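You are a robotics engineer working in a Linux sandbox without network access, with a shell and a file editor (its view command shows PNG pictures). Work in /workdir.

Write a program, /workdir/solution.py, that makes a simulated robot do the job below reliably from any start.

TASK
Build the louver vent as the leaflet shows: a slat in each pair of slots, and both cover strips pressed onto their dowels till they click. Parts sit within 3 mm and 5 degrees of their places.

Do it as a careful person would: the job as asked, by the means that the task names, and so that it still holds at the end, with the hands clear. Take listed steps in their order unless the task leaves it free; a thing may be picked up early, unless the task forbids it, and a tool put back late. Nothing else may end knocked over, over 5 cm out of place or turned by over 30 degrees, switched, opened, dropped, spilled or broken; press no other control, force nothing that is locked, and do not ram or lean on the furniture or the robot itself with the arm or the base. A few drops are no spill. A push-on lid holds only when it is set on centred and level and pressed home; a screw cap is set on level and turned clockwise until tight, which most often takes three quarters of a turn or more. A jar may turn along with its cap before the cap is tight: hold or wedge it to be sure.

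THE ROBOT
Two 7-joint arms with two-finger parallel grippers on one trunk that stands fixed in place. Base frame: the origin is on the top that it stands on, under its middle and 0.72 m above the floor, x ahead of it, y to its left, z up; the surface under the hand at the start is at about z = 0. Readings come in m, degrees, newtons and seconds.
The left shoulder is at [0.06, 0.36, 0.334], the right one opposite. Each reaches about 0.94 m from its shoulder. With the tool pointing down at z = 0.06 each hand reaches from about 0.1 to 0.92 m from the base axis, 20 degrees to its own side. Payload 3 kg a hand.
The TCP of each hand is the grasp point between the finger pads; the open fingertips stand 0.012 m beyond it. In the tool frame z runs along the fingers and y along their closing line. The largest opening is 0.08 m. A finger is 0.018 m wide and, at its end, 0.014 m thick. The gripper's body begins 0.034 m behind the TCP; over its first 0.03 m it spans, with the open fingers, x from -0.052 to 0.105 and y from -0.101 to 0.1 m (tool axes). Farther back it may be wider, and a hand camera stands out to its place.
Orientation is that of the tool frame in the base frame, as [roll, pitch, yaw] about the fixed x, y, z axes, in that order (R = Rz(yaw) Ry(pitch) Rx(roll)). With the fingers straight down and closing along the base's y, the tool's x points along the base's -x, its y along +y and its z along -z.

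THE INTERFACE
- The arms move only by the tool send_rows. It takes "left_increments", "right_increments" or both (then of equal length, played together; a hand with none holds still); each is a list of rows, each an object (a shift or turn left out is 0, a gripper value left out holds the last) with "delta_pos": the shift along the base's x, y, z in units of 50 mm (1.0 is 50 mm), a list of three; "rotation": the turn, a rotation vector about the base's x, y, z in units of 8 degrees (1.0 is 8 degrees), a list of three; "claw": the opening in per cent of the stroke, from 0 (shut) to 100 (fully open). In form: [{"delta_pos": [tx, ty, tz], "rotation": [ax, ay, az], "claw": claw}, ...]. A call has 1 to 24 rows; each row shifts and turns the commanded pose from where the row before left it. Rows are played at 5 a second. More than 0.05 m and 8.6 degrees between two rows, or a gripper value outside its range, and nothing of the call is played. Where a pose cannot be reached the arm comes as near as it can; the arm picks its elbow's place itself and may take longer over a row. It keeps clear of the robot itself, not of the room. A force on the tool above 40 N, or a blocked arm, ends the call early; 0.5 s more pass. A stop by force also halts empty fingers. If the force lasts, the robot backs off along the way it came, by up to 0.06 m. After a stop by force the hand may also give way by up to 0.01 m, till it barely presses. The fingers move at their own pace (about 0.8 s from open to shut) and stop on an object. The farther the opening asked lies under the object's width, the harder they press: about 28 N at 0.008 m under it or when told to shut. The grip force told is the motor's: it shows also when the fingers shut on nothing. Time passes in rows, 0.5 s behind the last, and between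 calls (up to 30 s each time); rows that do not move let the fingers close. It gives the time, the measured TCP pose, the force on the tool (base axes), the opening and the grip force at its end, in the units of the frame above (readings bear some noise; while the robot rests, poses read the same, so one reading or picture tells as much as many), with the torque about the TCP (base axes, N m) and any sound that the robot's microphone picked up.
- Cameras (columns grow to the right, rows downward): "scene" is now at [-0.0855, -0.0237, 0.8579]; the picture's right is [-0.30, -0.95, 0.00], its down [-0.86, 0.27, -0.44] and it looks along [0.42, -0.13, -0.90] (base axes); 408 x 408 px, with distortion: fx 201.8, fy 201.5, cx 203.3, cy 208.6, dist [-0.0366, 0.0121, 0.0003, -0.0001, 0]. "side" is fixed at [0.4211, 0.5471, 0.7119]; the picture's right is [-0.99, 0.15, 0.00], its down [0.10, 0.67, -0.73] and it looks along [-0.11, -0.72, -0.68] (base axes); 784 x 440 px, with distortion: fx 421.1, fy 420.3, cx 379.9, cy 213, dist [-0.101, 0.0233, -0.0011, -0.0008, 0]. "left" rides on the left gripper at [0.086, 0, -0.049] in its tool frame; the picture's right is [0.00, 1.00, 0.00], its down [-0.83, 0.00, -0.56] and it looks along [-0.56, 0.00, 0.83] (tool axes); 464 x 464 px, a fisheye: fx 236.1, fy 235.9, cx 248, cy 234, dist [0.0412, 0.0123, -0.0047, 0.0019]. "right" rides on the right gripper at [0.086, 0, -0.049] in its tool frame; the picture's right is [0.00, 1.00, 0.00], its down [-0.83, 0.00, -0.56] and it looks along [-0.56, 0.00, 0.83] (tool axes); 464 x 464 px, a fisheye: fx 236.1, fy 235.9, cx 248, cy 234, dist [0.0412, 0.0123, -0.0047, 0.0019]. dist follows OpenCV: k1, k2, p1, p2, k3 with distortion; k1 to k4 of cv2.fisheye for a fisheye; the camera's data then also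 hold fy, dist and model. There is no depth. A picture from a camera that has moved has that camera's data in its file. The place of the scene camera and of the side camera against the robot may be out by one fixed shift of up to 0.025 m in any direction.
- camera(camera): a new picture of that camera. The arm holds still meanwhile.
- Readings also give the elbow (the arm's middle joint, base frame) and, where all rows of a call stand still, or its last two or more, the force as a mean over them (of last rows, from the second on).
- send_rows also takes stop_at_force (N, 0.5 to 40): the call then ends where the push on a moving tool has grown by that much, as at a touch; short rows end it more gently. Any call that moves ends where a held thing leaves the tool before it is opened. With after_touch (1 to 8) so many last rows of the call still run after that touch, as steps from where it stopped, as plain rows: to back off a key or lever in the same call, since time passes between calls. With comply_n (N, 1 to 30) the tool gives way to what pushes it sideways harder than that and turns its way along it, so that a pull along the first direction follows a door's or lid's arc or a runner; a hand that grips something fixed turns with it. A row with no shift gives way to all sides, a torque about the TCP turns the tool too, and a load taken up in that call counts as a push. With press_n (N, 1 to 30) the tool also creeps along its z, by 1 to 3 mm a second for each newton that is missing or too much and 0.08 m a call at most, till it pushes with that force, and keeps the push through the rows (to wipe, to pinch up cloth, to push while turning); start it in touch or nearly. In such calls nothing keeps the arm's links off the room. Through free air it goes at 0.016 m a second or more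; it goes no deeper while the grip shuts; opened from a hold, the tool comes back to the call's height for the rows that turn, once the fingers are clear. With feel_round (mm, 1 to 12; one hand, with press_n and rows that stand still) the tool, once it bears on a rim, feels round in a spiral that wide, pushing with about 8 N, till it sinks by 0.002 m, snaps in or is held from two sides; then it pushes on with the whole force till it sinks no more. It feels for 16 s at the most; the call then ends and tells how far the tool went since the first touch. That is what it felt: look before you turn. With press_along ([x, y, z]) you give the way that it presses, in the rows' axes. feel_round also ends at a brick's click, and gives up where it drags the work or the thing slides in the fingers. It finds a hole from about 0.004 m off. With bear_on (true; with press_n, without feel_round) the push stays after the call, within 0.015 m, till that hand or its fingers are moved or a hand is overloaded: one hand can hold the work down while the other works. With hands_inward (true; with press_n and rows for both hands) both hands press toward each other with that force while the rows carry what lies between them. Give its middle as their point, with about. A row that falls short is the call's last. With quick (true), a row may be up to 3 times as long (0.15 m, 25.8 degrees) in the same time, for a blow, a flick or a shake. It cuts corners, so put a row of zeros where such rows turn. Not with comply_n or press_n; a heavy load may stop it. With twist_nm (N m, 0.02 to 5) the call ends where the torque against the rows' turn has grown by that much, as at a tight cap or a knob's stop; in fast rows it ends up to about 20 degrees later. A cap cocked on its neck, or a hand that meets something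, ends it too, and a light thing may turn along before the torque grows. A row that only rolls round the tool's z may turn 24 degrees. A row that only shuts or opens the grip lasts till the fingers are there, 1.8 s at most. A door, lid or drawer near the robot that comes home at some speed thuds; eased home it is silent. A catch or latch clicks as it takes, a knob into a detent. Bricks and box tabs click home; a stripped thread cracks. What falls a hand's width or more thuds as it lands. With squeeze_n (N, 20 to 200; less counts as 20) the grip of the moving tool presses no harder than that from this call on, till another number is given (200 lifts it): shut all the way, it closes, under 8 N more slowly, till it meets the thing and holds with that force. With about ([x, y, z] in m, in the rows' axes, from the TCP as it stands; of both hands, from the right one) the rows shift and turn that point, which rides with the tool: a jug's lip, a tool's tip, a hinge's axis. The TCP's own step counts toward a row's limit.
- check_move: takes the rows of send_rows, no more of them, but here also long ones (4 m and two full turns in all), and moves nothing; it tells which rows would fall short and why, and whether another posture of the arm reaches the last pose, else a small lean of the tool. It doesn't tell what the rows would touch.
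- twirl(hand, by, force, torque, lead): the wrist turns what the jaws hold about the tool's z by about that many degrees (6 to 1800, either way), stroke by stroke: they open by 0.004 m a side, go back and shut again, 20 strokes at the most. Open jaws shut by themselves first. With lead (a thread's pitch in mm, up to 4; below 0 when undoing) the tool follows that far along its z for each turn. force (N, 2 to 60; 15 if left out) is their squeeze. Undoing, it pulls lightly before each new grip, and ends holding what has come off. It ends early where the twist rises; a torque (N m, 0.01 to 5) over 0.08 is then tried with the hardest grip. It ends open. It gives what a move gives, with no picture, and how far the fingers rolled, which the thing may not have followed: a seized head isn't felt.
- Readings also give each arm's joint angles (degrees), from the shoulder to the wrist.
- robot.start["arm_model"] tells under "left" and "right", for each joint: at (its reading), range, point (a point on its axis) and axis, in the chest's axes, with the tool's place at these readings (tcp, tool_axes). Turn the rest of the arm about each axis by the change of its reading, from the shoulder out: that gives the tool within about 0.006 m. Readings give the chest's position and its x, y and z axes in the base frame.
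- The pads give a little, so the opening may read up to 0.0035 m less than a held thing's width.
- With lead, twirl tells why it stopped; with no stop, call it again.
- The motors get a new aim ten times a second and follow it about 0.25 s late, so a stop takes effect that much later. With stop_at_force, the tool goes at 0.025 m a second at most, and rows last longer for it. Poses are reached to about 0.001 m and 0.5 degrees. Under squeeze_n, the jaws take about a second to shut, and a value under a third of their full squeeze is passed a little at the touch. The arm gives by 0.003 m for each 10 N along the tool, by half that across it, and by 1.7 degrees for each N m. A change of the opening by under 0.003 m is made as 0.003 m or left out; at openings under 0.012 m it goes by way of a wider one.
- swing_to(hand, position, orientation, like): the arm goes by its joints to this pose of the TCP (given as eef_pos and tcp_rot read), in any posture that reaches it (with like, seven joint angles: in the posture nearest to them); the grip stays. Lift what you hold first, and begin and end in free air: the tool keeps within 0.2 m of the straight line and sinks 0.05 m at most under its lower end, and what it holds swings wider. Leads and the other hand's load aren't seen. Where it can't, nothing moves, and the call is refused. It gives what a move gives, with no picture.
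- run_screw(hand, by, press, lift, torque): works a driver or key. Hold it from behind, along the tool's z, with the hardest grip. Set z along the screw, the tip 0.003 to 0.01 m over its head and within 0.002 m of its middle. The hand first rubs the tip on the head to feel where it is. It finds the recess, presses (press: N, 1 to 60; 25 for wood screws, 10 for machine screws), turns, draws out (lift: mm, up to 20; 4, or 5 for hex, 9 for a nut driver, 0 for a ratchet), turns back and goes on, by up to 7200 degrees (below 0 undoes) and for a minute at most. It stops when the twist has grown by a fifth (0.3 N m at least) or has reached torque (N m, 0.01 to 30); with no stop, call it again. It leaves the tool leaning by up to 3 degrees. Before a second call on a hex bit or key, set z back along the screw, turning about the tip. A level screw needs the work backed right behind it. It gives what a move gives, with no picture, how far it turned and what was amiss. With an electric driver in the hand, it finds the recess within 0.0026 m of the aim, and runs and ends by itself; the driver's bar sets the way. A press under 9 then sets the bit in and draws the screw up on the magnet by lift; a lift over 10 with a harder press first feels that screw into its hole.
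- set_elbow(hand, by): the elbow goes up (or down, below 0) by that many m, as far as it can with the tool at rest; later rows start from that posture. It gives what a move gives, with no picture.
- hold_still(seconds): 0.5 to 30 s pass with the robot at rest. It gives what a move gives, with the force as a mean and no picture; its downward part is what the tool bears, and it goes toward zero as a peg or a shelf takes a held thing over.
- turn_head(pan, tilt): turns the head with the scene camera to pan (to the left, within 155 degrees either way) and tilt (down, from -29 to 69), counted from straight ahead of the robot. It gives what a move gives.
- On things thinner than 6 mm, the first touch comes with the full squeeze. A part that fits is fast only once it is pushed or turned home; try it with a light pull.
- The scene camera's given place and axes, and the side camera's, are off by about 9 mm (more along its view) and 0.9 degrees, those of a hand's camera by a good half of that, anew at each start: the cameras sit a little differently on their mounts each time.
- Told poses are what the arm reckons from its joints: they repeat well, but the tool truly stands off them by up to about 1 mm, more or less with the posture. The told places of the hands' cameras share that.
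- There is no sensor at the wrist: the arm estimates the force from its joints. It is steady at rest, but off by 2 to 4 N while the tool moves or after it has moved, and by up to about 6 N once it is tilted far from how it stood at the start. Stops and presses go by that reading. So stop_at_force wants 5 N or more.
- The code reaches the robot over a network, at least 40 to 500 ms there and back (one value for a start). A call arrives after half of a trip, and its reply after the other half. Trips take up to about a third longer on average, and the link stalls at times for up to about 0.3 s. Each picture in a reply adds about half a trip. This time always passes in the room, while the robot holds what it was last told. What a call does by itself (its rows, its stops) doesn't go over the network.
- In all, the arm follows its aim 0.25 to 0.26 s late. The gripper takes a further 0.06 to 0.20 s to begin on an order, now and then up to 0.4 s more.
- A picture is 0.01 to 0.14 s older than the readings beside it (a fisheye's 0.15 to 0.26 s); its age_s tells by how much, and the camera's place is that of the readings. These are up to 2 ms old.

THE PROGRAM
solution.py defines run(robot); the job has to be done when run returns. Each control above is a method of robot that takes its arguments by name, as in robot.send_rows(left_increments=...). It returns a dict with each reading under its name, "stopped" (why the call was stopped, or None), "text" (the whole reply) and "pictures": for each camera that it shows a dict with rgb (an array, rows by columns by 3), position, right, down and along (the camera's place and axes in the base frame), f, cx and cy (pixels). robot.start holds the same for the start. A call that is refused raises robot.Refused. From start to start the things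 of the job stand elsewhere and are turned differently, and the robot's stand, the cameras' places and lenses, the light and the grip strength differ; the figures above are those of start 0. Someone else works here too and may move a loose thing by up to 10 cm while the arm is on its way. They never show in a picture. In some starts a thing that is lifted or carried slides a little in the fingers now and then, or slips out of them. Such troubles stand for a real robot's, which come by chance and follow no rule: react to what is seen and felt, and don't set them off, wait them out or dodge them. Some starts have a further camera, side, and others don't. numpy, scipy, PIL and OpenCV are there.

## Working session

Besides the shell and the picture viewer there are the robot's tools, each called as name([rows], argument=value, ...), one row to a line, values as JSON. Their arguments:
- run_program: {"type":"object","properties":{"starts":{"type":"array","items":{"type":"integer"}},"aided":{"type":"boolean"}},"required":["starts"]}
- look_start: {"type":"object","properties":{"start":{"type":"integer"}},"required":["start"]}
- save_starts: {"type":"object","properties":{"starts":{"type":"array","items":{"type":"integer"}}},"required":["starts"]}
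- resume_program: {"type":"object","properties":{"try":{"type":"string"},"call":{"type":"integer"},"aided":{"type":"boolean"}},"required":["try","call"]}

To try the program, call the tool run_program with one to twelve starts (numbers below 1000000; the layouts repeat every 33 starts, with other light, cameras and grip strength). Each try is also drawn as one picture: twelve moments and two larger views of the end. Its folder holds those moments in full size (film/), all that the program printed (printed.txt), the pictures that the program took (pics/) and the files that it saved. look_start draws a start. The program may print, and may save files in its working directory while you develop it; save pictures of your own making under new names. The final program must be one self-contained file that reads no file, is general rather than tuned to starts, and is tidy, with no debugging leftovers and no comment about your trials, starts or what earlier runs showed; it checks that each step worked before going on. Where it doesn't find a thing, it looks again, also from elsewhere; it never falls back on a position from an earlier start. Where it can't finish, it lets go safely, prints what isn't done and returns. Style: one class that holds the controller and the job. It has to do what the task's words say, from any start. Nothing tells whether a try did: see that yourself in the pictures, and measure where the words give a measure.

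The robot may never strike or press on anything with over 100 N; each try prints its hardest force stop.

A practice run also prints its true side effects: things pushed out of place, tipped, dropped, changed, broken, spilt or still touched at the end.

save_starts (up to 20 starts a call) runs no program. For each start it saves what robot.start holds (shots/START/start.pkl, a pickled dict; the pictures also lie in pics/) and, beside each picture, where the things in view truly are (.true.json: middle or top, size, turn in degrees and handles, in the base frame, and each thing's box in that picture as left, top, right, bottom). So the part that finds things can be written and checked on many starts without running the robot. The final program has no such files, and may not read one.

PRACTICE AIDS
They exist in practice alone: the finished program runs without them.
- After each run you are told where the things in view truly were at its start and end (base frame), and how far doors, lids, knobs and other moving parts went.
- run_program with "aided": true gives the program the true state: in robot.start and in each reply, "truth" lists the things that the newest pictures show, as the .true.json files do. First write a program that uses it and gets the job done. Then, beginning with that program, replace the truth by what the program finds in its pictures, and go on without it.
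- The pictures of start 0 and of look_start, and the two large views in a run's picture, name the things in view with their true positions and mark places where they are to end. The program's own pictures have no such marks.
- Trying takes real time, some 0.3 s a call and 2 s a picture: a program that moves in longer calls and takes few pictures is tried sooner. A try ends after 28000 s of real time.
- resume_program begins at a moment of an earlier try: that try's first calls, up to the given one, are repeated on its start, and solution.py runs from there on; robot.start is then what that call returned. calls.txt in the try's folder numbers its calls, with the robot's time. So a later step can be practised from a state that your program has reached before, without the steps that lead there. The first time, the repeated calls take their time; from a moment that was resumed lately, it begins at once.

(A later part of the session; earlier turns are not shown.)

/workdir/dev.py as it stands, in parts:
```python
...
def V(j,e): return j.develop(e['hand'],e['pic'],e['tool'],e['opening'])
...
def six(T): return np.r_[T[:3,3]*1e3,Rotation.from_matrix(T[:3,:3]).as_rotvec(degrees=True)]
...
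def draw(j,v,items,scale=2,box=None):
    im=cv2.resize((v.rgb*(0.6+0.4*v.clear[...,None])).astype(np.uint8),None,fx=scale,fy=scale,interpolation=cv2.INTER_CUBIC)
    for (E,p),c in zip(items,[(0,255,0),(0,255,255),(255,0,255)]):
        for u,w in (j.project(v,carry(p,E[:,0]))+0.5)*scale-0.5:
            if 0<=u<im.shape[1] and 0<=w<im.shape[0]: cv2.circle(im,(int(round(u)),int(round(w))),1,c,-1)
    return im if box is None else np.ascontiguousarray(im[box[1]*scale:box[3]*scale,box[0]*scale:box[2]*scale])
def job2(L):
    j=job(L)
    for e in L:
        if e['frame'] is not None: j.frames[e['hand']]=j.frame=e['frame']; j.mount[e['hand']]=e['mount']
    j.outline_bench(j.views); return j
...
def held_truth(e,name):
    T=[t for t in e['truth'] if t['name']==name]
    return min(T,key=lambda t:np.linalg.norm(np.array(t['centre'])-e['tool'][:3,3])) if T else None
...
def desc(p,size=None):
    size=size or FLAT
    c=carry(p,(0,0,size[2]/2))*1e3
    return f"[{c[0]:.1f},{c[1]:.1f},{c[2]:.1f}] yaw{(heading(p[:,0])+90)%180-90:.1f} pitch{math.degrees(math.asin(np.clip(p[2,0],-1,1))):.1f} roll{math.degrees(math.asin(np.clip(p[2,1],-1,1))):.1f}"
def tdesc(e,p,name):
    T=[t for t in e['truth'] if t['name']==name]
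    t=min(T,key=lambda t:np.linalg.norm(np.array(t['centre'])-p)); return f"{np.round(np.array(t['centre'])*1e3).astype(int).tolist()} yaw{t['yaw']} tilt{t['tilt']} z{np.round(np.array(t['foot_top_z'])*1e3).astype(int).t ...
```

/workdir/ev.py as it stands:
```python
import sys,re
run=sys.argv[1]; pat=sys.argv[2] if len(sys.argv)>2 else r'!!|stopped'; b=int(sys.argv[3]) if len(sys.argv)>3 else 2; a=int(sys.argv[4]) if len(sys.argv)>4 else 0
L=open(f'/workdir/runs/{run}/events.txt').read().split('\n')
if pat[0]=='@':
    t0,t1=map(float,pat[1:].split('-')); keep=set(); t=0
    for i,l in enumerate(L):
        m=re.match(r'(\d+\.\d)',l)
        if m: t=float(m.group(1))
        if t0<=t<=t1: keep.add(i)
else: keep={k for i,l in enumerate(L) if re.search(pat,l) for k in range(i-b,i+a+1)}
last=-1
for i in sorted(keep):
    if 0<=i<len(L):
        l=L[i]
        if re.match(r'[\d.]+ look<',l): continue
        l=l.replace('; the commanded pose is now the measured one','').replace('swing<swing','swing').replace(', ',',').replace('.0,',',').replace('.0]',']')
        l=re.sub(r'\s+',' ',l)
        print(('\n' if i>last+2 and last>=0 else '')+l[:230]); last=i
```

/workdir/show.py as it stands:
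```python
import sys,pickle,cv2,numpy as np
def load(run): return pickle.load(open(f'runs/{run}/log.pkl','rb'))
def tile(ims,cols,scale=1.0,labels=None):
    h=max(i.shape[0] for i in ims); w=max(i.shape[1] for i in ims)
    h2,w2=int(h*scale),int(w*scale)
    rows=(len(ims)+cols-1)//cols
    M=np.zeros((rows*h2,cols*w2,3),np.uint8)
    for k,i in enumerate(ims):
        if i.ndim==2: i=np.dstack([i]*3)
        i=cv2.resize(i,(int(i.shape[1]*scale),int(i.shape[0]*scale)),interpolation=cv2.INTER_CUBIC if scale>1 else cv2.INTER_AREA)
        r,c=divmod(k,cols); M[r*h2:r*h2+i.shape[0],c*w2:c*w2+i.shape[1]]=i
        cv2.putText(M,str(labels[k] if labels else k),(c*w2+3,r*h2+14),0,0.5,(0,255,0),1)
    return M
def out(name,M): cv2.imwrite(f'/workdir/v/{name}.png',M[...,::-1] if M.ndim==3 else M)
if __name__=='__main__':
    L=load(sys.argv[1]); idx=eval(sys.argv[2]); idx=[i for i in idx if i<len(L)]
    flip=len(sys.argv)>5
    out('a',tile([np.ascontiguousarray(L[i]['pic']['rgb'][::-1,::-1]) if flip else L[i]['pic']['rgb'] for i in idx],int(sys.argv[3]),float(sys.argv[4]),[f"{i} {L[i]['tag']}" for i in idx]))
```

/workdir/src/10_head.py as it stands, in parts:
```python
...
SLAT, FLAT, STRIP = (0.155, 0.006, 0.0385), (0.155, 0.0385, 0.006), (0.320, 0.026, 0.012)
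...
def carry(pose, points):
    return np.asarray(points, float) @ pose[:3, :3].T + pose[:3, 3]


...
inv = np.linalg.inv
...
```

```bash
cd /workdir; for r in 035_start38 035_start56 035_start41 035_start46; do echo "== $r"; python3 ev.py $r "insert_slat x" 6 0 | cut -c1-150; done; echo; python3 ev.py 035_start63 "swing failed" 3 4 | cut -c1-190; python3 ev.py 035_start40 @528-640 | grep -v 'fit n=' | cut -c1-170
```

```text
== 035_start38
138.5 move<sweep<<genexpr> l [443.9,-16.5,105] [150.2,0,-179.9] F=[-0.6,-0.7,-0.4] o=0.0053 q=[61,30,-11,111,-15,63,59] 
139.3 move<bring<insert_slat l [444.4,-16.4,85.4] [150.1,0,-179.9] F=[-0.1,-0.4,1.7] o=0.0053 q=[62,33,-13,111,-14,61,59] 
140.0 look#19 present left
 fit n=112 met=0.92 [0.5 0.1 5.3] [ 0. -0.1 0.1]
 fit n=112 met=0.92 [-0.1 0. 0.5] [0. 0. 0.]
!! insert_slat x
== 035_start56
 fit n=112 met=0.98 [-0. -0. 0.5] [0. 0. 0.]
111.7 move<present<insert_slat r [445.6,-101,92.3] [147.7,0,-179.7] F=[-2.8,-1.6,0.1] o=0.0051 q=[10,14,22,144,77,23,-43] 
112.4 look#17 present right
 fit n=112 met=0.88 [-0.1 -0. 0.2] [ 0. 0.1 -0. ]
 fit n=112 met=0.89 [-0. -0. 0.] [0. 0. 0.]
!! insert_slat x
== 035_start41
174.0 move<sweep<<genexpr> l [444.6,-166.1,104.7] [150,-0.1,179.6] F=[0.5,-0.3,-0.3] o=0.0052 q=[52,51,9,74,-22,83,67] 
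175.1 move<bring<insert_slat l [444.9,-166.9,85.8] [150.1,-0.1,179.5] F=[1.1,-2,0.5] o=0.0051 q=[52,53,9,73,-22,82,67] 
176.1 look#19 present left
 fit n=112 met=1.00 [ 1.1 -0.1 5.2] [-0. 0. -0.1]
 fit n=112 met=0.98 [-0.1 -0. 0.5] [0. 0.1 0. ]
!! insert_slat x
== 035_start46
376.9 move<settle<insert_slat r [454.8,47.9,72.8] [151.1,-5.2,-176.9] F=[1.4,0.7,-1.8] o=0.0053 q=[24,29,21,127,55,19,-12] 
378.1 move<settle<insert_slat r [454.8,48.5,72.9] [150.6,-5.2,-177.3] F=[1.1,1.2,-1.5] o=0.0053 q=[24,29,22,127,56,19,-13] 
379.4 move<settle<insert_slat r [454.6,47.8,72.6] [150.9,-5.2,-177] F=[1.2,0.4,-1.7] o=0.0053 q=[24,29,21,127,55,19,-12] 
380.6 move<settle<insert_slat r [455.3,47.9,72] [150.9,-5.2,-177] F=[0.7,0.4,-1.7] o=0.0053 q=[24,29,21,127,55,19,-12] 
382.1 move<insert_slat<build_slats r [454.8,53.3,63.9] [151,-5,-177.1] F=[-7.2,-7,10.7] o=0.0053 q=[24,31,22,126,56,18,-12] 
383.4 move<insert_slat<build_slats r [456,42.4,80.6] [150.9,-5.2,-177] F=[1,2.1,-1.3] o=0.0053 q=[23,27,21,128,55,20,-12] 
!! insert_slat x

69.1 grip<fetch<fetch_slat r [340,-360.2,659.9] [179.9,-20,179.9] F=[-0.8,-0.6,-1.6] o=0.0259 q=[-1,-24,1,90,0,133,0] 
70.7 move<withdraw<park l [444.2,303.6,219.3] [-179.9,-19.8,179.7] F=[-0.9,-1.3,-1] o=0.0799 q=[3,-7,4,142,3,65,5] 
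73.3 swing<park<travel l [340.1,360.2,659.8] [-179.8,-19.9,179.7] F=[0.2,-1.1,-2.5] o=0.0799 q=[0,-24,0,90,0,133,0] 
!! swing failed right [ 0.443 -0.313 0.125]
!! ['it found no way there; nothing moved']
!! travel x
75.6 swing<park<survey l [340,359.7,500.3] [-179.8,-20.2,179.7] F=[-0.5,-2.3,0] o=0.0799 q=[0,-35,0,125,0,111,0] 
77.5 swing<park<survey r [340.2,-360.4,499.8] [179.9,-20.1,179.9] F=[-0.7,0.1,0.1] o=0.0259 q=[-1,-35,1,125,0,110,0] 
528.1 bear<press_strip<build_strips l [526.5,71.1,60.4] [-179.9,0.3,90] F=[1.5,-2.6,5.3] o=0.0 q=[41,28,-9,126,10,26,-65] 
529.3 move<lift_off<press_strip l [524.3,72.5,87.8] [-179.6,0.1,90] F=[-0.3,0.4,0.8] o=0.0 q=[42,24,-10,128,8,30,-64] 
530.7 grip<fetch<fetch_or_drag r [339.8,-359.9,660.1] [-179.9,-19.9,179.9] F=[-1.1,-0.5,-0.3] o=0.0344 q=[2,-24,-1,90,0,133,1] 
532.6 move<withdraw<park l [445.6,71.9,125.1] [-179.8,0.1,89.9] F=[-0.5,1,-0.9] o=0.0 q=[46,10,-9,141,4,29,-56] 
536.2 swing<park<travel l [339.5,360.1,660.2] [-179.8,-19.8,179.9] F=[-1.2,0.2,-0.2] o=0.0 q=[0,-24,0,90,0,133,0] 
!! swing failed right [0.276 0.354 0.125]
!! ['it found no way there; nothing moved']
!! travel x
538.8 swing<park<survey l [339.7,359.4,499.5] [179.8,-20.2,-180] F=[0.2,0.1,0.9] o=0.0 q=[0,-35,0,125,0,110,0] 
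540.9 swing<park<survey r [339.3,-360,499.7] [-179.9,-20,179.9] F=[-0.5,-0.7,0.1] o=0.0344 q=[0,-35,0,125,0,110,0] 
542.0 look#41 survey left
543.8 look#42 survey right
547.1 grip<fetch<fetch_or_drag r [339.4,-360.1,499.9] [-179.9,-19.9,179.9] F=[-0.6,-0.8,0] o=0.0344 q=[0,-35,0,125,0,110,0] 
549.2 swing<park<travel l [340.2,359.3,659.9] [179.8,-19.9,-180] F=[-0.4,1.2,0.2] o=0.0 q=[0,-24,0,90,0,133,0] 
!! swing failed right [0.276 0.334 0.125]
!! ['it found no way there; nothing moved']
!! travel x
551.6 grip<look_round<find_stray l [340.1,359.7,659.7] [179.9,-20.1,-180] F=[-0.6,0.9,0.7] o=0.08 q=[0,-24,0,90,0,133,0] 
553.7 swing<park<travel r [340.2,-360.2,660.2] [-179.9,-19.8,179.9] F=[-1.4,-0.7,-1.9] o=0.0344 q=[0,-24,0,90,0,133,0] 
556.8 swing<travel<look_round l [335.8,404,220.2] [-179.8,-20.1,179.8] F=[0.5,-0.5,0.8] o=0.08 q=[-6,-26,-1,160,-3,66,-6] 
557.9 look#43 look_round left
560.2 swing<travel<look_round l [335.7,514,159.8] [-179.8,-20,179.9] F=[-1,-0.4,0.7] o=0.08 q=[-25,-11,0,158,-11,52,-18] 
561.3 look#44 look_round left
564.1 swing<travel<look_round l [335.5,293.8,159.6] [179.7,-19.8,-179.9] F=[-1,0.2,0.2] o=0.08 q=[11,-16,1,163,5,53,8] 
565.2 look#45 look_round left
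!! stray#45
!! drag
573.0 grip<drag<fetch_or_drag r [340.1,-360.3,659.9] [-179.9,-19.9,179.9] F=[-0.9,-0.8,-0.9] o=0.0 q=[0,-24,0,90,0,133,0] 
576.2 swing<park<travel l [339.8,359.8,660.1] [180,-19.8,-179.7] F=[-0.7,1.1,-0.4] o=0.08 q=[2,-24,-1,90,0,133,1] 
!! swing failed right [0.274 0.405 0.125]
!! ['it found no way there; nothing moved']
!! travel x
577.9 grip<look_round<find_stray l [339.9,359.7,659.9] [180,-19.9,-179.8] F=[-0.8,1.1,0] o=0.08 q=[2,-24,-1,90,0,133,1] 
581.0 swing<travel<look_round l [333.7,450,219.6] [179.9,-20,179.9] F=[0.2,-0.5,0.6] o=0.08 q=[-15,-25,0,160,-6,65,-12] 
582.2 look#46 look_round left
584.4 swing<travel<look_round l [334.4,559.9,160.1] [-179.9,-20.1,179.9] F=[-0.7,0.2,1.4] o=0.08 q=[-31,-8,-1,155,-14,51,-22] 
585.5 look#47 look_round left
588.3 swing<travel<look_round l [333.9,339.8,159.9] [179.8,-19.9,179.9] F=[-1.2,0.6,-0.4] o=0.08 q=[3,-18,0,164,1,53,2] 
589.4 look#48 look_round left
!! stray#48
595.7 grip<fetch<fetch_or_drag r [340.1,-360.3,659.9] [-179.9,-19.9,179.9] F=[-0.9,-1.1,-1] o=0.034 q=[0,-24,0,90,0,133,0] 
598.9 swing<park<travel l [340.3,359.2,659.9] [-179.9,-19.7,179.8] F=[-1,0.1,-1.1] o=0.08 q=[2,-24,-1,90,0,133,1] 
!! swing failed right [0.274 0.319 0.125]
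!! ['it found no way there; nothing moved']
!! travel x
600.5 grip<look_round<find_stray l [340.4,359.2,659.8] [-179.9,-19.9,179.8] F=[-0.9,0.1,-1] o=0.08 q=[2,-24,-1,90,0,133,1] 
603.7 swing<travel<look_round l [334.1,403.8,219.8] [179.9,-20.1,179.8] F=[-0.8,0.6,0.2] o=0.08 q=[-6,-26,-1,161,-4,66,-5] 
604.8 look#49 look_round left
607.0 swing<travel<look_round l [333.9,514.6,159.6] [-179.9,-20.2,179.9] F=[-0.4,-0.2,0.5] o=0.08 q=[-26,-12,0,159,-11,52,-18] 
608.2 look#50 look_round left
611.0 swing<travel<look_round l [333,293.8,160.4] [179.8,-19.9,179.9] F=[-1,0.2,-0.4] o=0.08 q=[12,-17,0,164,5,53,8] 
612.1 look#51 look_round left
!! stray#51
619.0 grip<fetch<fetch_or_drag r [340.1,-360.4,659.9] [-179.9,-19.9,179.9] F=[-1,-1.2,-1.2] o=0.034 q=[0,-24,0,90,0,133,0] 
622.3 swing<park<travel l [339.3,360.2,660.4] [180,-19.8,-179.9] F=[0.1,0.4,-0.2] o=0.08 q=[2,-24,-1,90,0,133,1] 
625.5 swing<travel<fetch r [273.7,303.8,124.8] [179.9,-0.1,-90.2] F=[-0.4,0.3,1.7] o=0.034 q=[72,40,1,91,0,49,-17] 
627.0 move<travel<fetch r [274.2,303.9,74.2] [-180,-0.1,-89.9] F=[-1.6,0.3,1.6] o=0.034 q=[71,45,1,90,-1,44,-17] 
628.1 move<take<fetch r [274.3,303.2,74] [-180,-0.1,-89.9] F=[-1.1,0.6,1.2] o=0.034 q=[71,45,1,90,-1,44,-17] 
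630.6 move<take<fetch r [274.1,303.3,34.4] [-180,-0.1,-89.9] F=[0,-0.1,1.4] o=0.034 q=[71,50,1,89,-1,41,-17] 
632.1 move<settle<take r [274,303.3,34.4] [-180,-0.1,-89.9] F=[-1,0.9,1] o=0.034 q=[71,50,1,89,-1,41,-17] 
633.7 move<settle<take r [274,303.5,34.7] [180,-0.1,-90.4] F=[-1.1,-0.6,-0.5] o=0.034 q=[71,50,1,89,-1,41,-17] 
635.2 move<settle<take r [274,303.7,34.1] [-180,-0.1,-89.9] F=[-0.4,-0.5,1.2] o=0.034 q=[71,50,1,89,-2,41,-17] 
636.8 move<settle<take r [274.1,303.9,34.8] [-180,-0.1,-89.9] F=[-0.9,0.5,0.1] o=0.034 q=[71,50,1,89,-2,41,-17] 
638.7 move<take<fetch r [273.5,303.7,13.2] [-180,-0.1,-89.9] F=[-1.7,0.3,1.1] o=0.034 q=[71,52,1,88,-2,40,-17] 
```

```bash
cd /workdir; python3 ev.py 035_start46 @383-660 | grep -v 'fit n=\|settle\|look_round\|swing<park' | sed 's/q=\[[^]]*\]//' | cut -c1-150
```

```text
383.4 move<insert_slat<build_slats r [456,42.4,80.6] [150.9,-5.2,-177] F=[1,2.1,-1.3] o=0.0053  
!! insert_slat x
384.4 move<withdraw<bring r [444.1,42.4,105] [151,-5.2,-177] F=[1.5,1,-2.4] o=0.0053  
387.9 move<sweep<<genexpr> r [400.3,-374.5,105.1] [179.9,-5.9,-159.7] F=[0,-0.5,-0.7] o=0.0053  
388.7 move<bring<lay_down r [400.4,-374.3,82] [179.9,-6,-159.7] F=[-0.7,-0.4,0.4] o=0.0053  
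396.7 move<lay_down<build_slats r [401.6,-373.7,47.1] [-179.9,-5.7,-159.9] F=[0.7,-0.7,0.6] o=0.0053  ["stopped in row 11 (right hand): the force on t
397.8 grip<lay_down<build_slats r [401.5,-373.7,47] [-179.9,-5.7,-159.9] F=[0.3,-0.6,-0.6] o=0.0262  
405.4 move<withdraw<travel r [446.9,-377.4,219.9] [-179.9,-20,-179.5] F=[0.4,0,-0.5] o=0.08  
409.7 move<withdraw<travel r [446,-266.7,159.9] [-180,-20,-179.5] F=[-0.1,0.2,-1.2] o=0.08  
!! stray#42
425.8 grip<fetch<fetch_or_drag r [453,-486.8,160] [-179.9,-20,-179.8] F=[0.5,-0.7,-2] o=0.0262  
426.8 move<withdraw<travel r [447.5,-486.9,160.1] [-179.9,-20,-179.8] F=[1,-0.6,-1.3] o=0.0262  
429.4 swing<travel<fetch r [427,-257.9,125.3] [147.5,0.7,-179.8] F=[2.2,-1,-0.4] o=0.0262  
430.4 move<travel<fetch r [426.8,-257.7,105.7] [147.5,0.7,179.8] F=[1.8,0,0.1] o=0.0262  
431.3 move<take<fetch r [426.8,-257.7,105.9] [147.5,0.7,179.7] F=[1.8,0,0] o=0.0262  
432.7 move<take<fetch r [427.5,-247.7,89.9] [147.5,0.7,179.8] F=[1.9,-1,0.4] o=0.0262  
439.5 move<take<fetch r [427.3,-235.5,72] [147.5,1,-179.8] F=[1.3,-1.3,0.8] o=0.0262  
440.8 grip<take<fetch r [427.3,-235.6,72] [147.5,1,-179.8] F=[1.3,-1.3,0.8] o=0.0  
442.0 grip<take<fetch r [427.3,-235.6,72] [147.5,1,-179.8] F=[1.3,-1.3,0.8] o=0.026  
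443.0 move<take<fetch r [427.1,-251.8,97.1] [147.6,1.1,-179.8] F=[0.2,-0.2,0.3] o=0.026  
!! take x
451.3 move<withdraw<travel r [445.4,-224.9,220.6] [180,-19.9,-179.6] F=[0.9,1.2,-0.5] o=0.08  
457.6 move<withdraw<travel r [444.8,-115,159.8] [180,-19.9,-179.6] F=[1.1,0.4,1.2] o=0.08  
!! stray#46
475.3 move<withdraw<park r [446.7,-334.1,160.1] [180,-19.9,-179.6] F=[0.7,0.3,-1.2] o=0.08  
478.4 look#47 survey left
479.5 look#48 survey right
496.5 grip<fetch<fetch_slat r [340,-359.5,659.7] [179.9,-20.1,-180] F=[0.4,1.5,-1.2] o=0.0262  
497.8 move<withdraw<park l [442.6,345.3,219.9] [179.9,-19.8,-179.9] F=[-0.2,0,1.1] o=0.0798  
503.7 swing<travel<fetch r [400,-372.3,125.1] [-179.8,-6.1,-159.3] F=[1.1,-0.6,0.1] o=0.0262  
504.9 move<travel<fetch r [400,-372.2,87.9] [-179.8,-6.1,-159.4] F=[0.4,1,0.3] o=0.0262  
505.8 look#51 fetch right
507.2 move<take<fetch r [400.8,-373.3,87.3] [-179.8,-6.1,-159.3] F=[0.4,0.8,-0.2] o=0.0262  
508.6 move<take<fetch r [401.4,-373.1,68.6] [-179.8,-6.1,-159.4] F=[0.5,0.5,0.3] o=0.0262  
515.2 move<take<fetch r [401.3,-373,47.1] [179.9,-5.9,-159.1] F=[0.3,-1.9,-0.5] o=0.0262  
516.4 grip<take<fetch r [401.4,-373,47.3] [179.9,-5.9,-159.2] F=[0.5,-2.5,-0.1] o=0.0053  
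518.1 move<take<fetch r [401.3,-373.2,67.3] [179.9,-5.9,-159.1] F=[-0.2,-0.1,-0.4] o=0.0053  
519.3 move<withdraw<bring r [401.4,-372.7,105.3] [179.9,-5.9,-159.1] F=[0.6,-0.6,-1.4] o=0.0053  
521.7 move<sweep<<genexpr> r [456.1,-239.3,105.1] [151.1,-5.1,-176.5] F=[1.2,-0.3,-0.7] o=0.0053  
524.3 move<sweep<<genexpr> r [454.3,52.5,105.1] [150.9,-5.2,-176.6] F=[2.3,1.1,-0.3] o=0.005  
525.2 move<bring<insert_slat r [453.3,52.5,86.1] [150.9,-5.2,-176.6] F=[2.2,1.7,-0.4] o=0.005  
526.8 look#52 present right
531.1 move<insert_slat<build_slats r [455.4,50,68.4] [149.5,-5.4,-176.4] F=[-0.1,-3.9,8.4] o=0.005  
532.7 grip<insert_slat<build_slats r [455.3,50,68.4] [149.4,-5.4,-176.4] F=[2.2,0.2,-0.5] o=0.012  
533.7 insert_slat<build_slats<run r [455.3,50,68.4] [149.4,-5.4,-176.4] F=[2.2,0.2,-0.5] o=0.012  
535.0 move<insert_slat<build_slats r [455.3,38.7,84.4] [149.4,-5.8,-176.4] F=[1.7,0.9,-3] o=0.012  
536.2 move<slat_is_home<build_slats r [454.1,79.1,125.1] [149.5,-6,-176.4] F=[1.1,-0.2,-1] o=0.012  
537.0 look#53 slat_is_home right
!! slat_is_home x
545.6 move<withdraw<travel r [444,83.8,219.6] [-179.9,-19.9,-179.7] F=[2,0.3,-0.2] o=0.08  
551.5 move<withdraw<travel r [443.6,194,160] [-179.9,-19.9,-179.7] F=[0.8,0.9,1.3] o=0.08  
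!! stray#57
569.2 grip<fetch<fetch_or_drag r [504.8,-25.6,160] [-179.9,-20,-179.7] F=[0.9,0.9,-0.8] o=0.047  
570.7 move<withdraw<travel r [445.1,-25.7,159.9] [-179.9,-19.9,-179.7] F=[0.7,0.1,0.3] o=0.047  
572.5 swing<travel<fetch r [443.9,100.7,125.4] [-152.3,3.9,176.4] F=[-0.7,-1.3,-0.8] o=0.047  
574.0 move<travel<fetch r [494.9,100.5,90.3] [-152.4,4.2,176.4] F=[-1.8,-3.7,0.4] o=0.047  
574.9 move<take<fetch r [494.8,100.3,90] [-152.4,4.2,176.4] F=[-1.7,-3.9,0.4] o=0.047  
577.1 move<take<fetch r [495,72.6,63.1] [-152.4,4.2,176.4] F=[-0.3,-2.1,-1] o=0.047  
580.0 move<take<fetch r [494.1,57.2,48.5] [-152.4,4.2,176.4] F=[-0.3,-2.2,-0.9] o=0.047  
581.6 grip<take<fetch r [494.1,57.6,48.8] [-152.4,4.2,176.4] F=[-0.2,-2.3,-0.7] o=0.0362  
584.2 move<take<fetch r [495,22.2,83.6] [-152.5,4.3,176.4] F=[-0.4,-3.7,-0.9] o=0.0362  
!! hand_over x
585.5 move<withdraw<bring r [443.2,22.5,104.9] [-152.5,4.3,176.4] F=[-1,-3.4,0.6] o=0.0362  
589.2 move<sweep<<genexpr> r [357.6,19.7,105.6] [179.9,0.2,-89.8] F=[1,0.2,-0.4] o=0.0362  
590.0 move<bring<lay_down r [357.1,19.3,75.8] [179.8,0.3,-89.8] F=[0.5,-0.4,0.2] o=0.0362  
597.5 move<lay_down<recover_slat r [358,19.6,46.8] [-179.7,0.3,-89.8] F=[0.8,-0.5,0.9] o=0.0362  ["stopped in row 9 (right hand): the force on the too
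598.9 grip<lay_down<recover_slat r [358,19.6,46.8] [-179.7,0.3,-89.8] F=[0.8,-0.5,-0.1] o=0.0473  
!! stray#61
624.2 grip<fetch<fetch_or_drag l [339.9,360.3,659.7] [179.9,-20,-179.9] F=[-1.9,-2.4,1] o=0.0467  
630.3 swing<travel<fetch l [358.6,20.1,125.1] [-180,0.1,90.3] F=[-1.9,-2.2,0] o=0.0467  
631.3 move<travel<fetch l [358,20.1,106.3] [-179.9,0.2,90.3] F=[-1.7,-2.3,0.5] o=0.0467  
632.1 move<take<fetch l [358,20.5,106.1] [-179.9,0.2,90.3] F=[-1.3,-2.2,0.5] o=0.0467  
634.4 move<take<fetch l [358.4,19.6,66.9] [-179.9,0.1,90.3] F=[-0.4,-2.7,0.4] o=0.0467  
637.3 move<take<fetch l [358.4,19.8,46.5] [179.9,0.2,90.4] F=[-0.4,-1.7,1.7] o=0.0467  
639.0 grip<take<fetch l [358.1,19.6,46.6] [179.9,0,90.4] F=[-0.4,-2,1.5] o=0.0375  
640.6 move<take<fetch l [358.2,20.2,66] [180,0,90.4] F=[-2.7,-2.5,0.2] o=0.0375  
641.9 move<withdraw<bring l [358.1,20.2,105.1] [180,0,90.4] F=[-0.6,-1.4,-1.9] o=0.0375  
644.9 move<sweep<<genexpr> l [367.1,-14.2,172.3] [-135,0.1,165] F=[-2.3,-0.7,0.4] o=0.0375  
645.7 look#62 present left
647.4 grip<hand_over<recover_slat r [339.7,-359.8,660] [179.8,-20,-179.7] F=[1.5,0.4,-1.3] o=0.0255  
650.1 swing<hand_over<recover_slat r [409.1,-123.5,257.1] [133.6,-12.1,177.7] F=[2.7,1.6,0] o=0.0255  
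651.4 move<hand_over<recover_slat r [424.2,-68.8,200.2] [133.7,-12.1,177.9] F=[2.6,0.1,0.2] o=0.0255  
653.2 move<hand_over<recover_slat r [430,-48.5,179.8] [133.7,-12.1,177.8] F=[3,0.9,-0.2] o=0.0255  
654.3 grip<hand_over<recover_slat r [430,-48.4,179.6] [133.7,-12.1,177.8] F=[3,1,-0.1] o=0.0053  
655.5 grip<hand_over<recover_slat l [367.4,-14.1,172.2] [-135,0.1,164.9] F=[-2.6,-0.8,0.2] o=0.0565  
657.0 move<hand_over<recover_slat l [387.5,60.9,250.2] [-135,0.1,165] F=[-2.4,-2.4,-1.7] o=0.0565  
```

```bash
cd /workdir; cat > q22.py <<'E'
from dev import *
ims=[]
for a in sys.argv[1:]:
    run,k=a.split(':'); k=int(k); L=load(run); j=job2(L); e=L[k]; v=V(j,e)
    F=[f for f in e['fits'] if len(f[0])==112]; G=[f for f in e['fits'] if len(f[0])==390]
    E,p0,_,_=F[0]; p1=F[-1][2]; t=held_truth(e,'louver slat')
    T=[t for x in L if x.get('truth') for t in x['truth'] if t['name']=='louver frame']
    print(a,e['tag'],'slot',e['world']['empty'][0],f"{F[-1][3]:.2f}",'prior',six(inv(e['tool'])@p0).round(1),'fit',six(inv(p0)@p1).round(1),'true-fit',((carry(inv(p1),t['centre'])-(0,0,SLAT[2]/2))*1e3).round(1),'\n   ',desc(p1,SLAT),'|',tdesc(e,e['tool'][:3,3],'louver slat'))
    if G: print('    frame',f'{G[0][3]:.2f}',six(G[0][2]).round(1),'known',six(G[0][1]).round(1),T[0]['centre'],T[-1]['centre'])
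    ims.append(draw(j,v,[],3,(170,20,330,250))); ims.append(draw(j,v,[(F[-1][0],p1)],3,(170,20,330,250)))
out('a',tile(ims,4))
E
grep -n 'look#.*present' runs/035_start46/events.txt | awk '{print $2}' | tr '\n' ' '; python3 q22.py 035_start46:38 035_start46:52 034_start0:32 034_start32:40
```

```text
look#13 look#17 look#20 look#23 look#26 look#29 look#32 look#35 look#38 look#52 look#62 look#63 look#66 look#68 035_start46:38 present slot 8 0.92 prior [10.3  0.  -1.9 -0.  -6.  -0. ] fit [-0.2 -0.2 -0.3  0.   0.1 -0.3] true-fit [ 0.4 -0.1  0.5] 
    [444.4,59.8,72.4] yaw0.6 pitch-0.1 roll28.7 | [444, 60, 72] yaw-90.0 tilt29 z[54, 90]
    frame 0.57 [445.8 -29.7  -0.1   0.1  -0.1 -89.7] known [444.7 -30.1   0.    0.    0.  -89.7] [0.445, -0.03, 0.023] [0.445, -0.03, 0.023]
035_start46:52 present slot 8 0.76 prior [10.3 -0.  -1.9  0.  -6.   0. ] fit [-0.3 -0.1  4.8  0.3 -0.7 -0.1] true-fit [0.1 0.6 1. ] 
    [444.1,62.0,67.6] yaw0.2 pitch-0.7 roll28.7 | [444, 63, 67] yaw-90.0 tilt29 z[45, 89]
    frame 0.56 [445.8 -30.   -0.3   0.1  -0.1 -89.7] known [444.7 -30.1   0.    0.    0.  -89.7] [0.445, -0.03, 0.023] [0.445, -0.03, 0.023]
034_start0:32 present slot 3 0.93 prior [ 0.  0. -3.  0. -0. -0.] fit [-0.6 -0.2  0.9  0.   0.4  0.2] true-fit [ 0.9  0.9 -0.3] 
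    [445.9,-180.6,70.3] yaw-0.2 pitch0.6 roll30.1 | [445, -180, 71] yaw-90.0 tilt30 z[52, 89]
    frame 0.87 [ 445.2 -129.4   -0.2   -0.1    0.2  -90.1] known [ 445.  -130.1    0.    -0.    -0.   -90.1] [0.445, -0.13, 0.023] [0.445, -0.129, 0.023]
034_start32:40 present slot 6 1.00 prior [ 19.9  -0.    3.3   0.  -18.    0. ] fit [-1.2 -0.   1.8 -0.   0.1 -0. ] true-fit [-0.  -0.  -0.6] 
    [453.0,7.3,71.4] yaw-0.0 pitch-0.1 roll26.0 | [453, 7, 72] yaw-90.0 tilt154 z[53, 91]
    frame 0.98 [444.9 -29.3   0.2   0.1  -0.  -90. ] known [444.8 -29.7  -0.    0.   -0.  -89.9] [0.445, -0.03, 0.023] [0.445, -0.029, 0.023]
```

View /workdir/v/a.png

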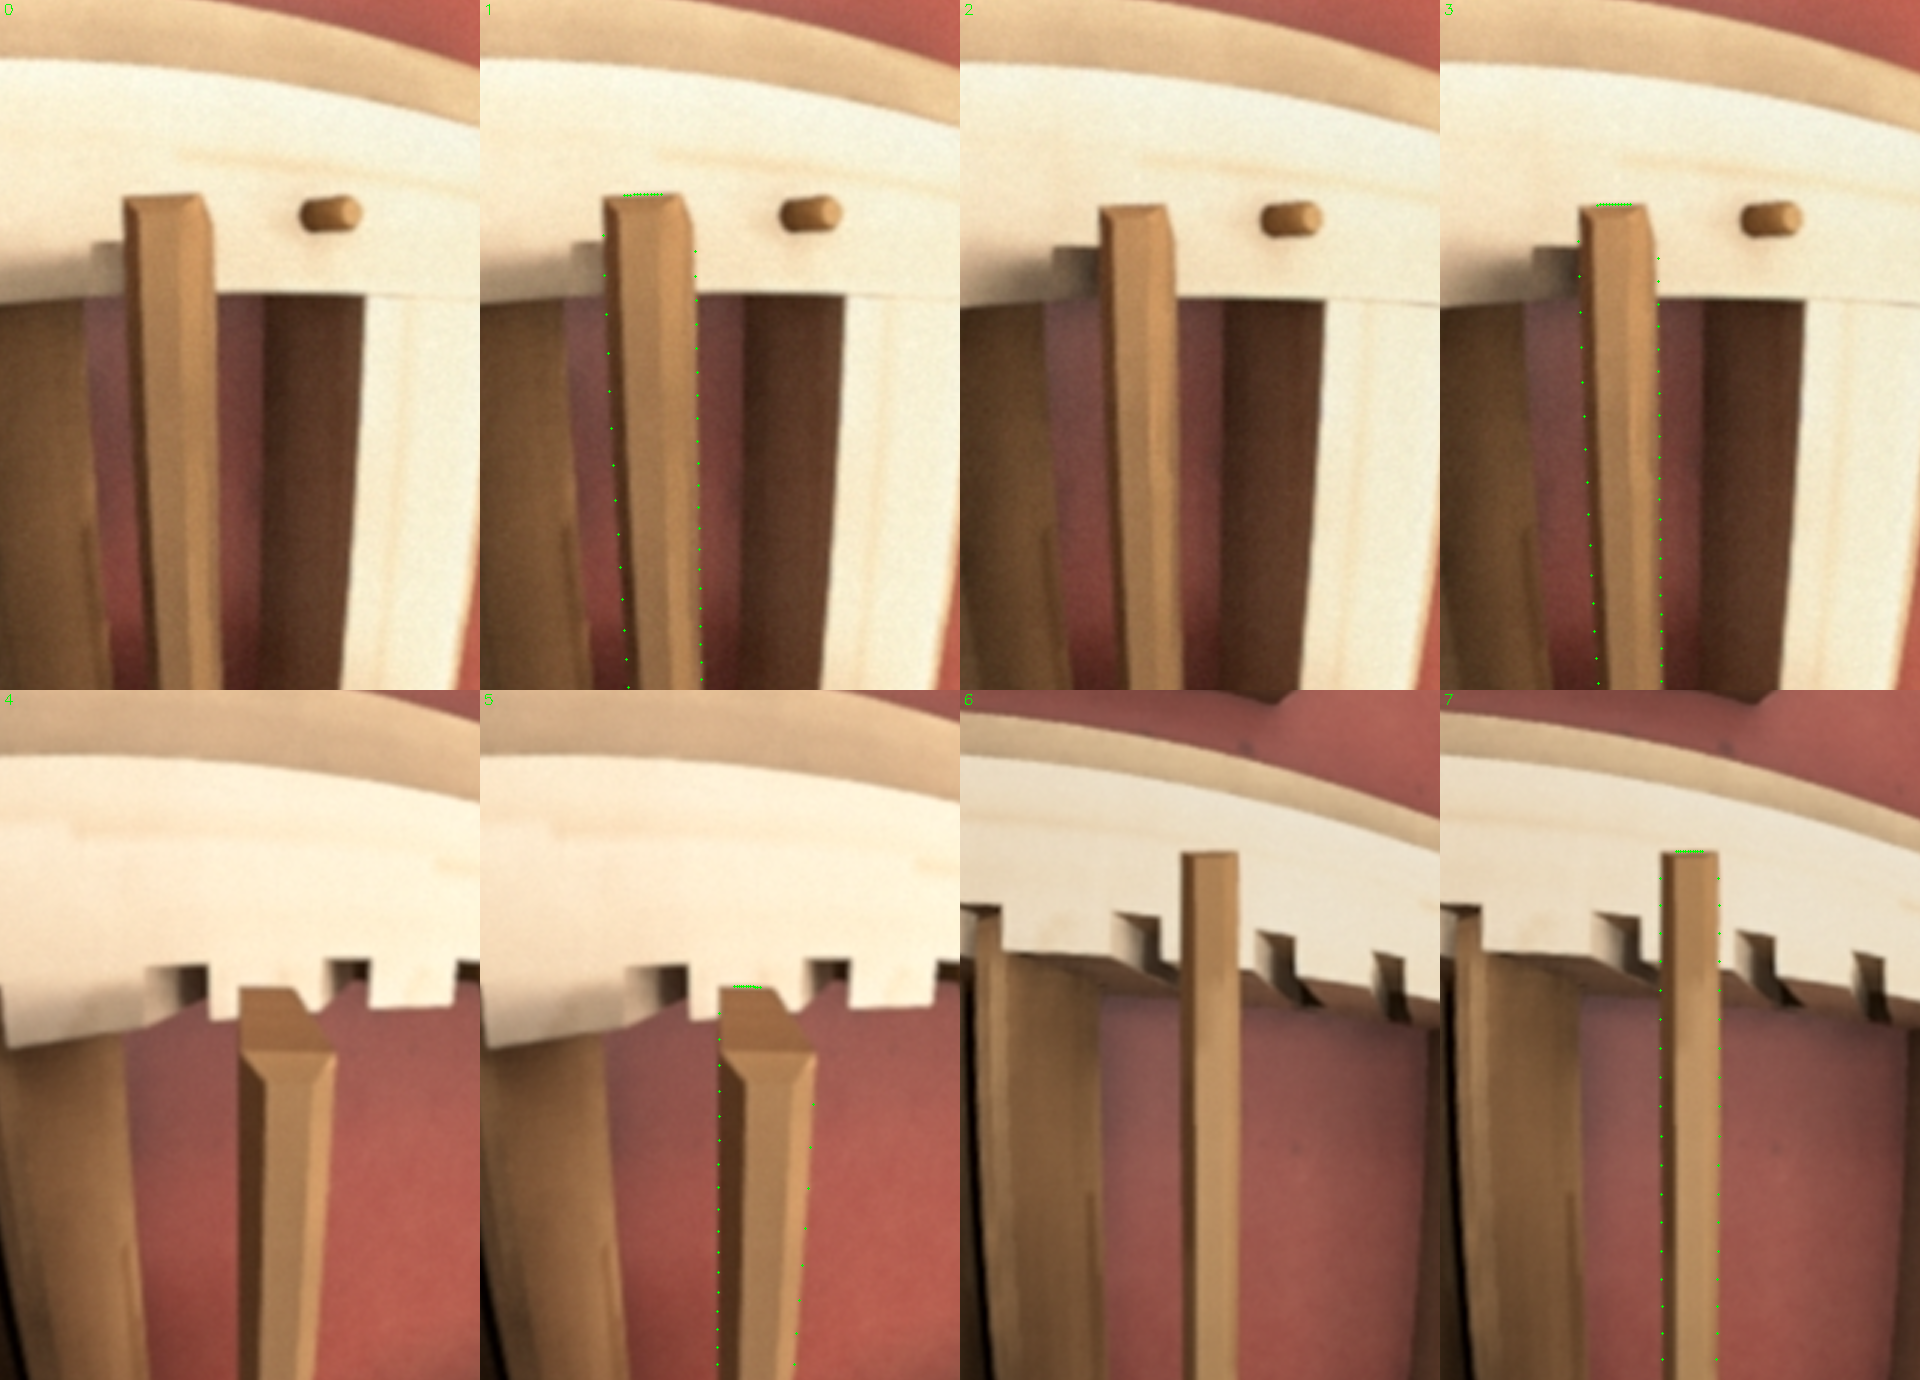

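```bash
cd /workdir; python3 - <<'E'
from dev import *
R=[]
for run in sorted(os.listdir('runs')):
    if not (run[:3] in('029','032','033','022') and os.path.exists(f'runs/{run}/log.pkl')): continue
    L=load(run)
    for k,e in enumerate(L):
        if e['tag']=='entered':
            h=e['hand']; T=e['tool'][:3,:3]; p=L[k-1]['state']
            F=(np.array(e['state'][h+'_contact_force'])-p[h+'_contact_force'])@T; M=(np.array(e['state'][h+'_ft_torque'])-p[h+'_ft_torque'])@T
            R.append((abs(M[1]),run,k,h,F.round(1),M.round(2)))
for r in sorted(R,key=lambda r:-r[0])[:22]: print(*r[1:])
print(np.percentile([r[0] for r in R],[50,75,90,95]))
E
grep -h 'forced miss' runs/029_start10/events.txt; python3 ev.py 029_start10 'forced miss' 0 9 | grep 'forced\|entered' | cut -c1-100
```

```text
032_start12 37 right [-1.6 -1.   1.9] [-0.09  0.41 -0.36]
033_start18 14 right [ 1.2  0.8 -2. ] [ 0.1  -0.38  0.1 ]
033_start22 64 right [-1.1 -3.4  0.6] [-0.25  0.36  0.07]
033_start26 14 left [ 0.9 -0.3 -1.9] [-0.15 -0.35 -0.34]
033_start25 42 right [ 0.2 -0.7 -2.6] [-0.05  0.34  0.01]
033_start25 46 right [-0.1 -0.9 -3.6] [-0.11  0.34  0.1 ]
033_start15 117 left [ 4.2 -1.  -4.6] [-0.09 -0.33 -0.04]
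033_start26 38 left [ 2.3  0.6 -1. ] [ 0.25 -0.32  0.09]
033_start29 40 left [-1.5  0.8 -0.6] [0.17 0.32 0.1 ]
033_start26 57 right [-0.6 -3.9 -4.3] [-0.01  0.3  -0.17]
033_start24 15 left [-1.6 -1.5 -3. ] [-0.04  0.3  -0.3 ]
033_start25 26 left [-1.6 -2.5 -0.8] [ 0.28  0.29 -0.11]
032_start11 44 right [-1.3  1.4 -1.4] [ 0.09  0.29 -0.04]
033_start12 38 left [-0.   1.4  0.5] [-0.15  0.28 -0.03]
033_start15 36 left [ 0.5 -0.1  0.5] [0.12 0.28 0.07]
032_start17 36 right [ 2.6  0.9 -8.2] [-0.03 -0.28 -0.03]
033_start12 14 left [ 1.2 -0.7 -0.5] [-0.27 -0.26 -0.15]
033_start20 34 right [-0.9  1.7 -2. ] [0.   0.26 0.01]
032_start61 43 right [ 0.2 -0.1 -1.7] [-0.08 -0.26 -0.02]
032_start14 12 right [-0.8 -0.8 -1.3] [-0.14  0.26  0.19]
033_start15 83 right [-2.3 -0.  -3.1] [ 0.14  0.25 -0.05]
033_start20 38 right [-1.  -0.4  1. ] [-0.14  0.25  0.13]
[0.1  0.19 0.25 0.29]
!! forced miss [0. 4.] 0.00
!! forced miss [ 0. -4.] 0.00
!! forced miss [0. 4.] 0.00
 entered: short [-0.1 0.7 -3.2]
299.6 look#33 entered right
!! forced miss [ 0. -4.] 0.00
 entered: short [-1.3 1.8 -2.8]
875.0 look#90 entered right
```

```bash
cd /workdir && cat build.sh && wc -l src/* && cat src/10_head.py
```

```text
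#!/bin/bash
cd /workdir; cat src/10_head.py src/30_arm.py src/40_vision.py src/50_job.py > final.py
if [ "$1" = final ]; then cp final.py solution.py; else cat final.py src/90_dev.py > solution.py; echo "CFG = dict($1)" >> solution.py; fi
python3 -m py_compile solution.py && wc -l final.py; true
  121 src/10_head.py
  236 src/30_arm.py
  289 src/40_vision.py
  723 src/50_job.py
  118 src/90_dev.py
  130 src/aid1.py
   25 src/exp1.py
   27 src/exp2.py
 1669 total
"""Build the louver vent: nine slats into their slots, then two cover strips onto their dowels.

Poses are 4 x 4 matrices in the base frame, lengths are in m and angles in degrees.
The frame's x runs along its rails, toward the end that the slats lean to; its origin is on the bench.
A loose part's origin is the middle of its upper side, with x along it and z down, like the tool's.
"""
import functools
import itertools
import math
from types import SimpleNamespace

import cv2
import numpy as np
from scipy.spatial.transform import Rotation

HANDS = ("left", "right")

# The frame: half sizes outside and inside, its slots and its dowels.
FRAME_TOP, FRAME_OUT, FRAME_IN = 0.036, (0.177, 0.105), (0.142, 0.070)
SLOTS, SLOT_PITCH, FIRST_MOUTH, MOUTH, SLOT_BACK = 9, 0.028, 0.1275, 0.009, 0.078
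DOWEL, DOWEL_X, DOWEL_Y, HOLE = (0.006, 0.006, 0.011), 0.130, 0.083, 0.0068
HOME_X, HOME_Z = 0.112, 0.020
# The parts (a slat on its edge, a slat lying flat, a cover strip): length, width along the closing line, height.
SLAT, FLAT, STRIP = (0.155, 0.006, 0.0385), (0.155, 0.0385, 0.006), (0.320, 0.026, 0.012)
CHAMFER, SLAT_TOP = 0.0015, 0.0505
# The leaflet, which stands like a tent: the depth and the width of its foot, and the height of its sheets.
LEAFLET = (0.193, 0.42, 0.28)
# A spot on a part that the shut fingertips bear on, to drag it.
SPOT = (0.0, 0.0, 0.0)
# The hand: how far its fingertips stand beyond the TCP, and the box of its body.
FINGERTIP, BODY = 0.012, ((-0.032, 0.032), (-0.101, 0.101), (-0.10, -0.034))
# The TCP's height when it carries a part, when the arm swings, when it surveys the bench and when it waits.
CARRY, SWING, SURVEY, PARK = 0.105, 0.125, 0.50, 0.66


def shift(x=0.0, y=0.0, z=0.0):
    pose = np.eye(4)
    pose[:3, 3] = x, y, z
    return pose


def turn(axis, degrees):
    pose = np.eye(4)
    pose[:3, :3] = Rotation.from_euler(axis, degrees, degrees=True).as_matrix()
    return pose


def nudge(step):
    """The pose for a shift (m) followed by a rotation vector (rad), or a stack of such poses."""
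    pose = np.tile(np.eye(4), (*step.shape[:-1], 1, 1))
    pose[..., :3, 3], pose[..., :3, :3] = step[..., :3], Rotation.from_rotvec(step[..., 3:]).as_matrix()
    return pose


def rigid(columns, position):
    """The pose at a position whose axes are nearest to these columns."""
    u, _, vt = np.linalg.svd(np.stack(columns, axis=1))
    pose = shift(*position)
    pose[:3, :3] = u @ vt
    return pose


def carry(pose, points):
    return np.asarray(points, float) @ pose[:3, :3].T + pose[:3, 3]


def between(a, b):
    """The shift and the rotation vector (degrees) from pose a to pose b, in the base's axes."""
    return b[:3, 3] - a[:3, 3], Rotation.from_matrix(b[:3, :3] @ a[:3, :3].T).as_rotvec(degrees=True)


def stepped(pose, move, rotation):
    """A pose after a shift and a turn (degrees) along the base's axes."""
    result = shift(*(pose[:3, 3] + move))
    result[:3, :3] = Rotation.from_rotvec(rotation, degrees=True).as_matrix() @ pose[:3, :3]
    return result


def apart(a, b):
    return tuple(float(np.linalg.norm(v)) for v in between(a, b))


def raised(pose, dz):
    return shift(z=dz) @ pose


def at_height(pose, z):
    return raised(pose, z - pose[2, 3])


def block(pose, size):
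    """Points that fill a box whose origin is the middle of its upper side."""
    spans = (-size[0] / 2, size[0] / 2), (-size[1] / 2, size[1] / 2), (0, size[2])
    grid = np.meshgrid(*(np.linspace(low, high, 2 + int((high - low) / 0.007)) for low, high in spans))
    return carry(pose, np.stack(grid, axis=-1).reshape(-1, 3))


def heading(v):
    return math.degrees(math.atan2(v[1], v[0]))


inv = np.linalg.inv
DOWN = np.diag([-1.0, 1.0, -1.0, 1.0])
BODY_POINTS = np.array(list(itertools.product(*(np.linspace(*span, count) for span, count in zip(BODY, (3, 11, 3))))))
# Blends of (brown, light) in which the edges of a strip, the frame, a held slat and a slat in its stand show best.
LIGHT, PALE, BROWN, WOOD = (0, 1), (-1, 1), (1, 0), (1, 0.5)
# Ways to hold a part, as (cost, its pose in the tool's frame). Pitched and off-centre ones serve near a shoulder.
GRIPS = {
    SLAT: [(cost, turn("y", -pitch) @ shift(x, 0, -0.003))
           for cost, x, pitch in ((0, 0, 0), (0.25, 0.01, 6), (0.5, 0.015, 12), (0.7, 0.02, 18), (1.2, 0.025, 24), (0.9, 0, -10))],
    FLAT: [(cost + abs(pitch) / 25 + abs(roll) / 20,
            turn("y", -pitch) @ shift(side * x, 0, 0.007 - 0.00032 * abs(roll)) @ turn("x", roll) @ shift(z=-FLAT[2] / 2))
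           for cost, x in ((0, 0.05), (0.2, 0.058), (0.4, 0.066), (0, 0.012), (0, 0.032))
           for side, pitch, roll in itertools.product((-1, 1), (0, 15, -15), (0, 10, -10, 18, -18))],
    STRIP: [(abs(x - 0.05) * 15 + abs(pitch) / 25, turn("y", -pitch) @ shift(-x, 0, 0.0015 + 0.00016 * abs(pitch)))
            for x in (0.035, 0.05, 0.07, 0.085, 0.1) for pitch in (0, 10, 20, -10) if x > 0.04 or pitch > 0],
    SPOT: [(abs(x) * 30 + abs(pitch) / 25, turn("y", -pitch) @ shift(z=FINGERTIP) @ turn("z", yaw) @ shift(x))
           for x in (0, -0.025, 0.025) for yaw in (0, 90) for pitch in (0, 15)],
}
# How wide the fingers open for a part, and from how far the hand looks at it before it grips.
OPENING, HOVER = {SLAT: 0.026, FLAT: 0.047, STRIP: 0.034, SPOT: 0.0}, {SLAT: 0.04, FLAT: 0.06, STRIP: 0.06}
```

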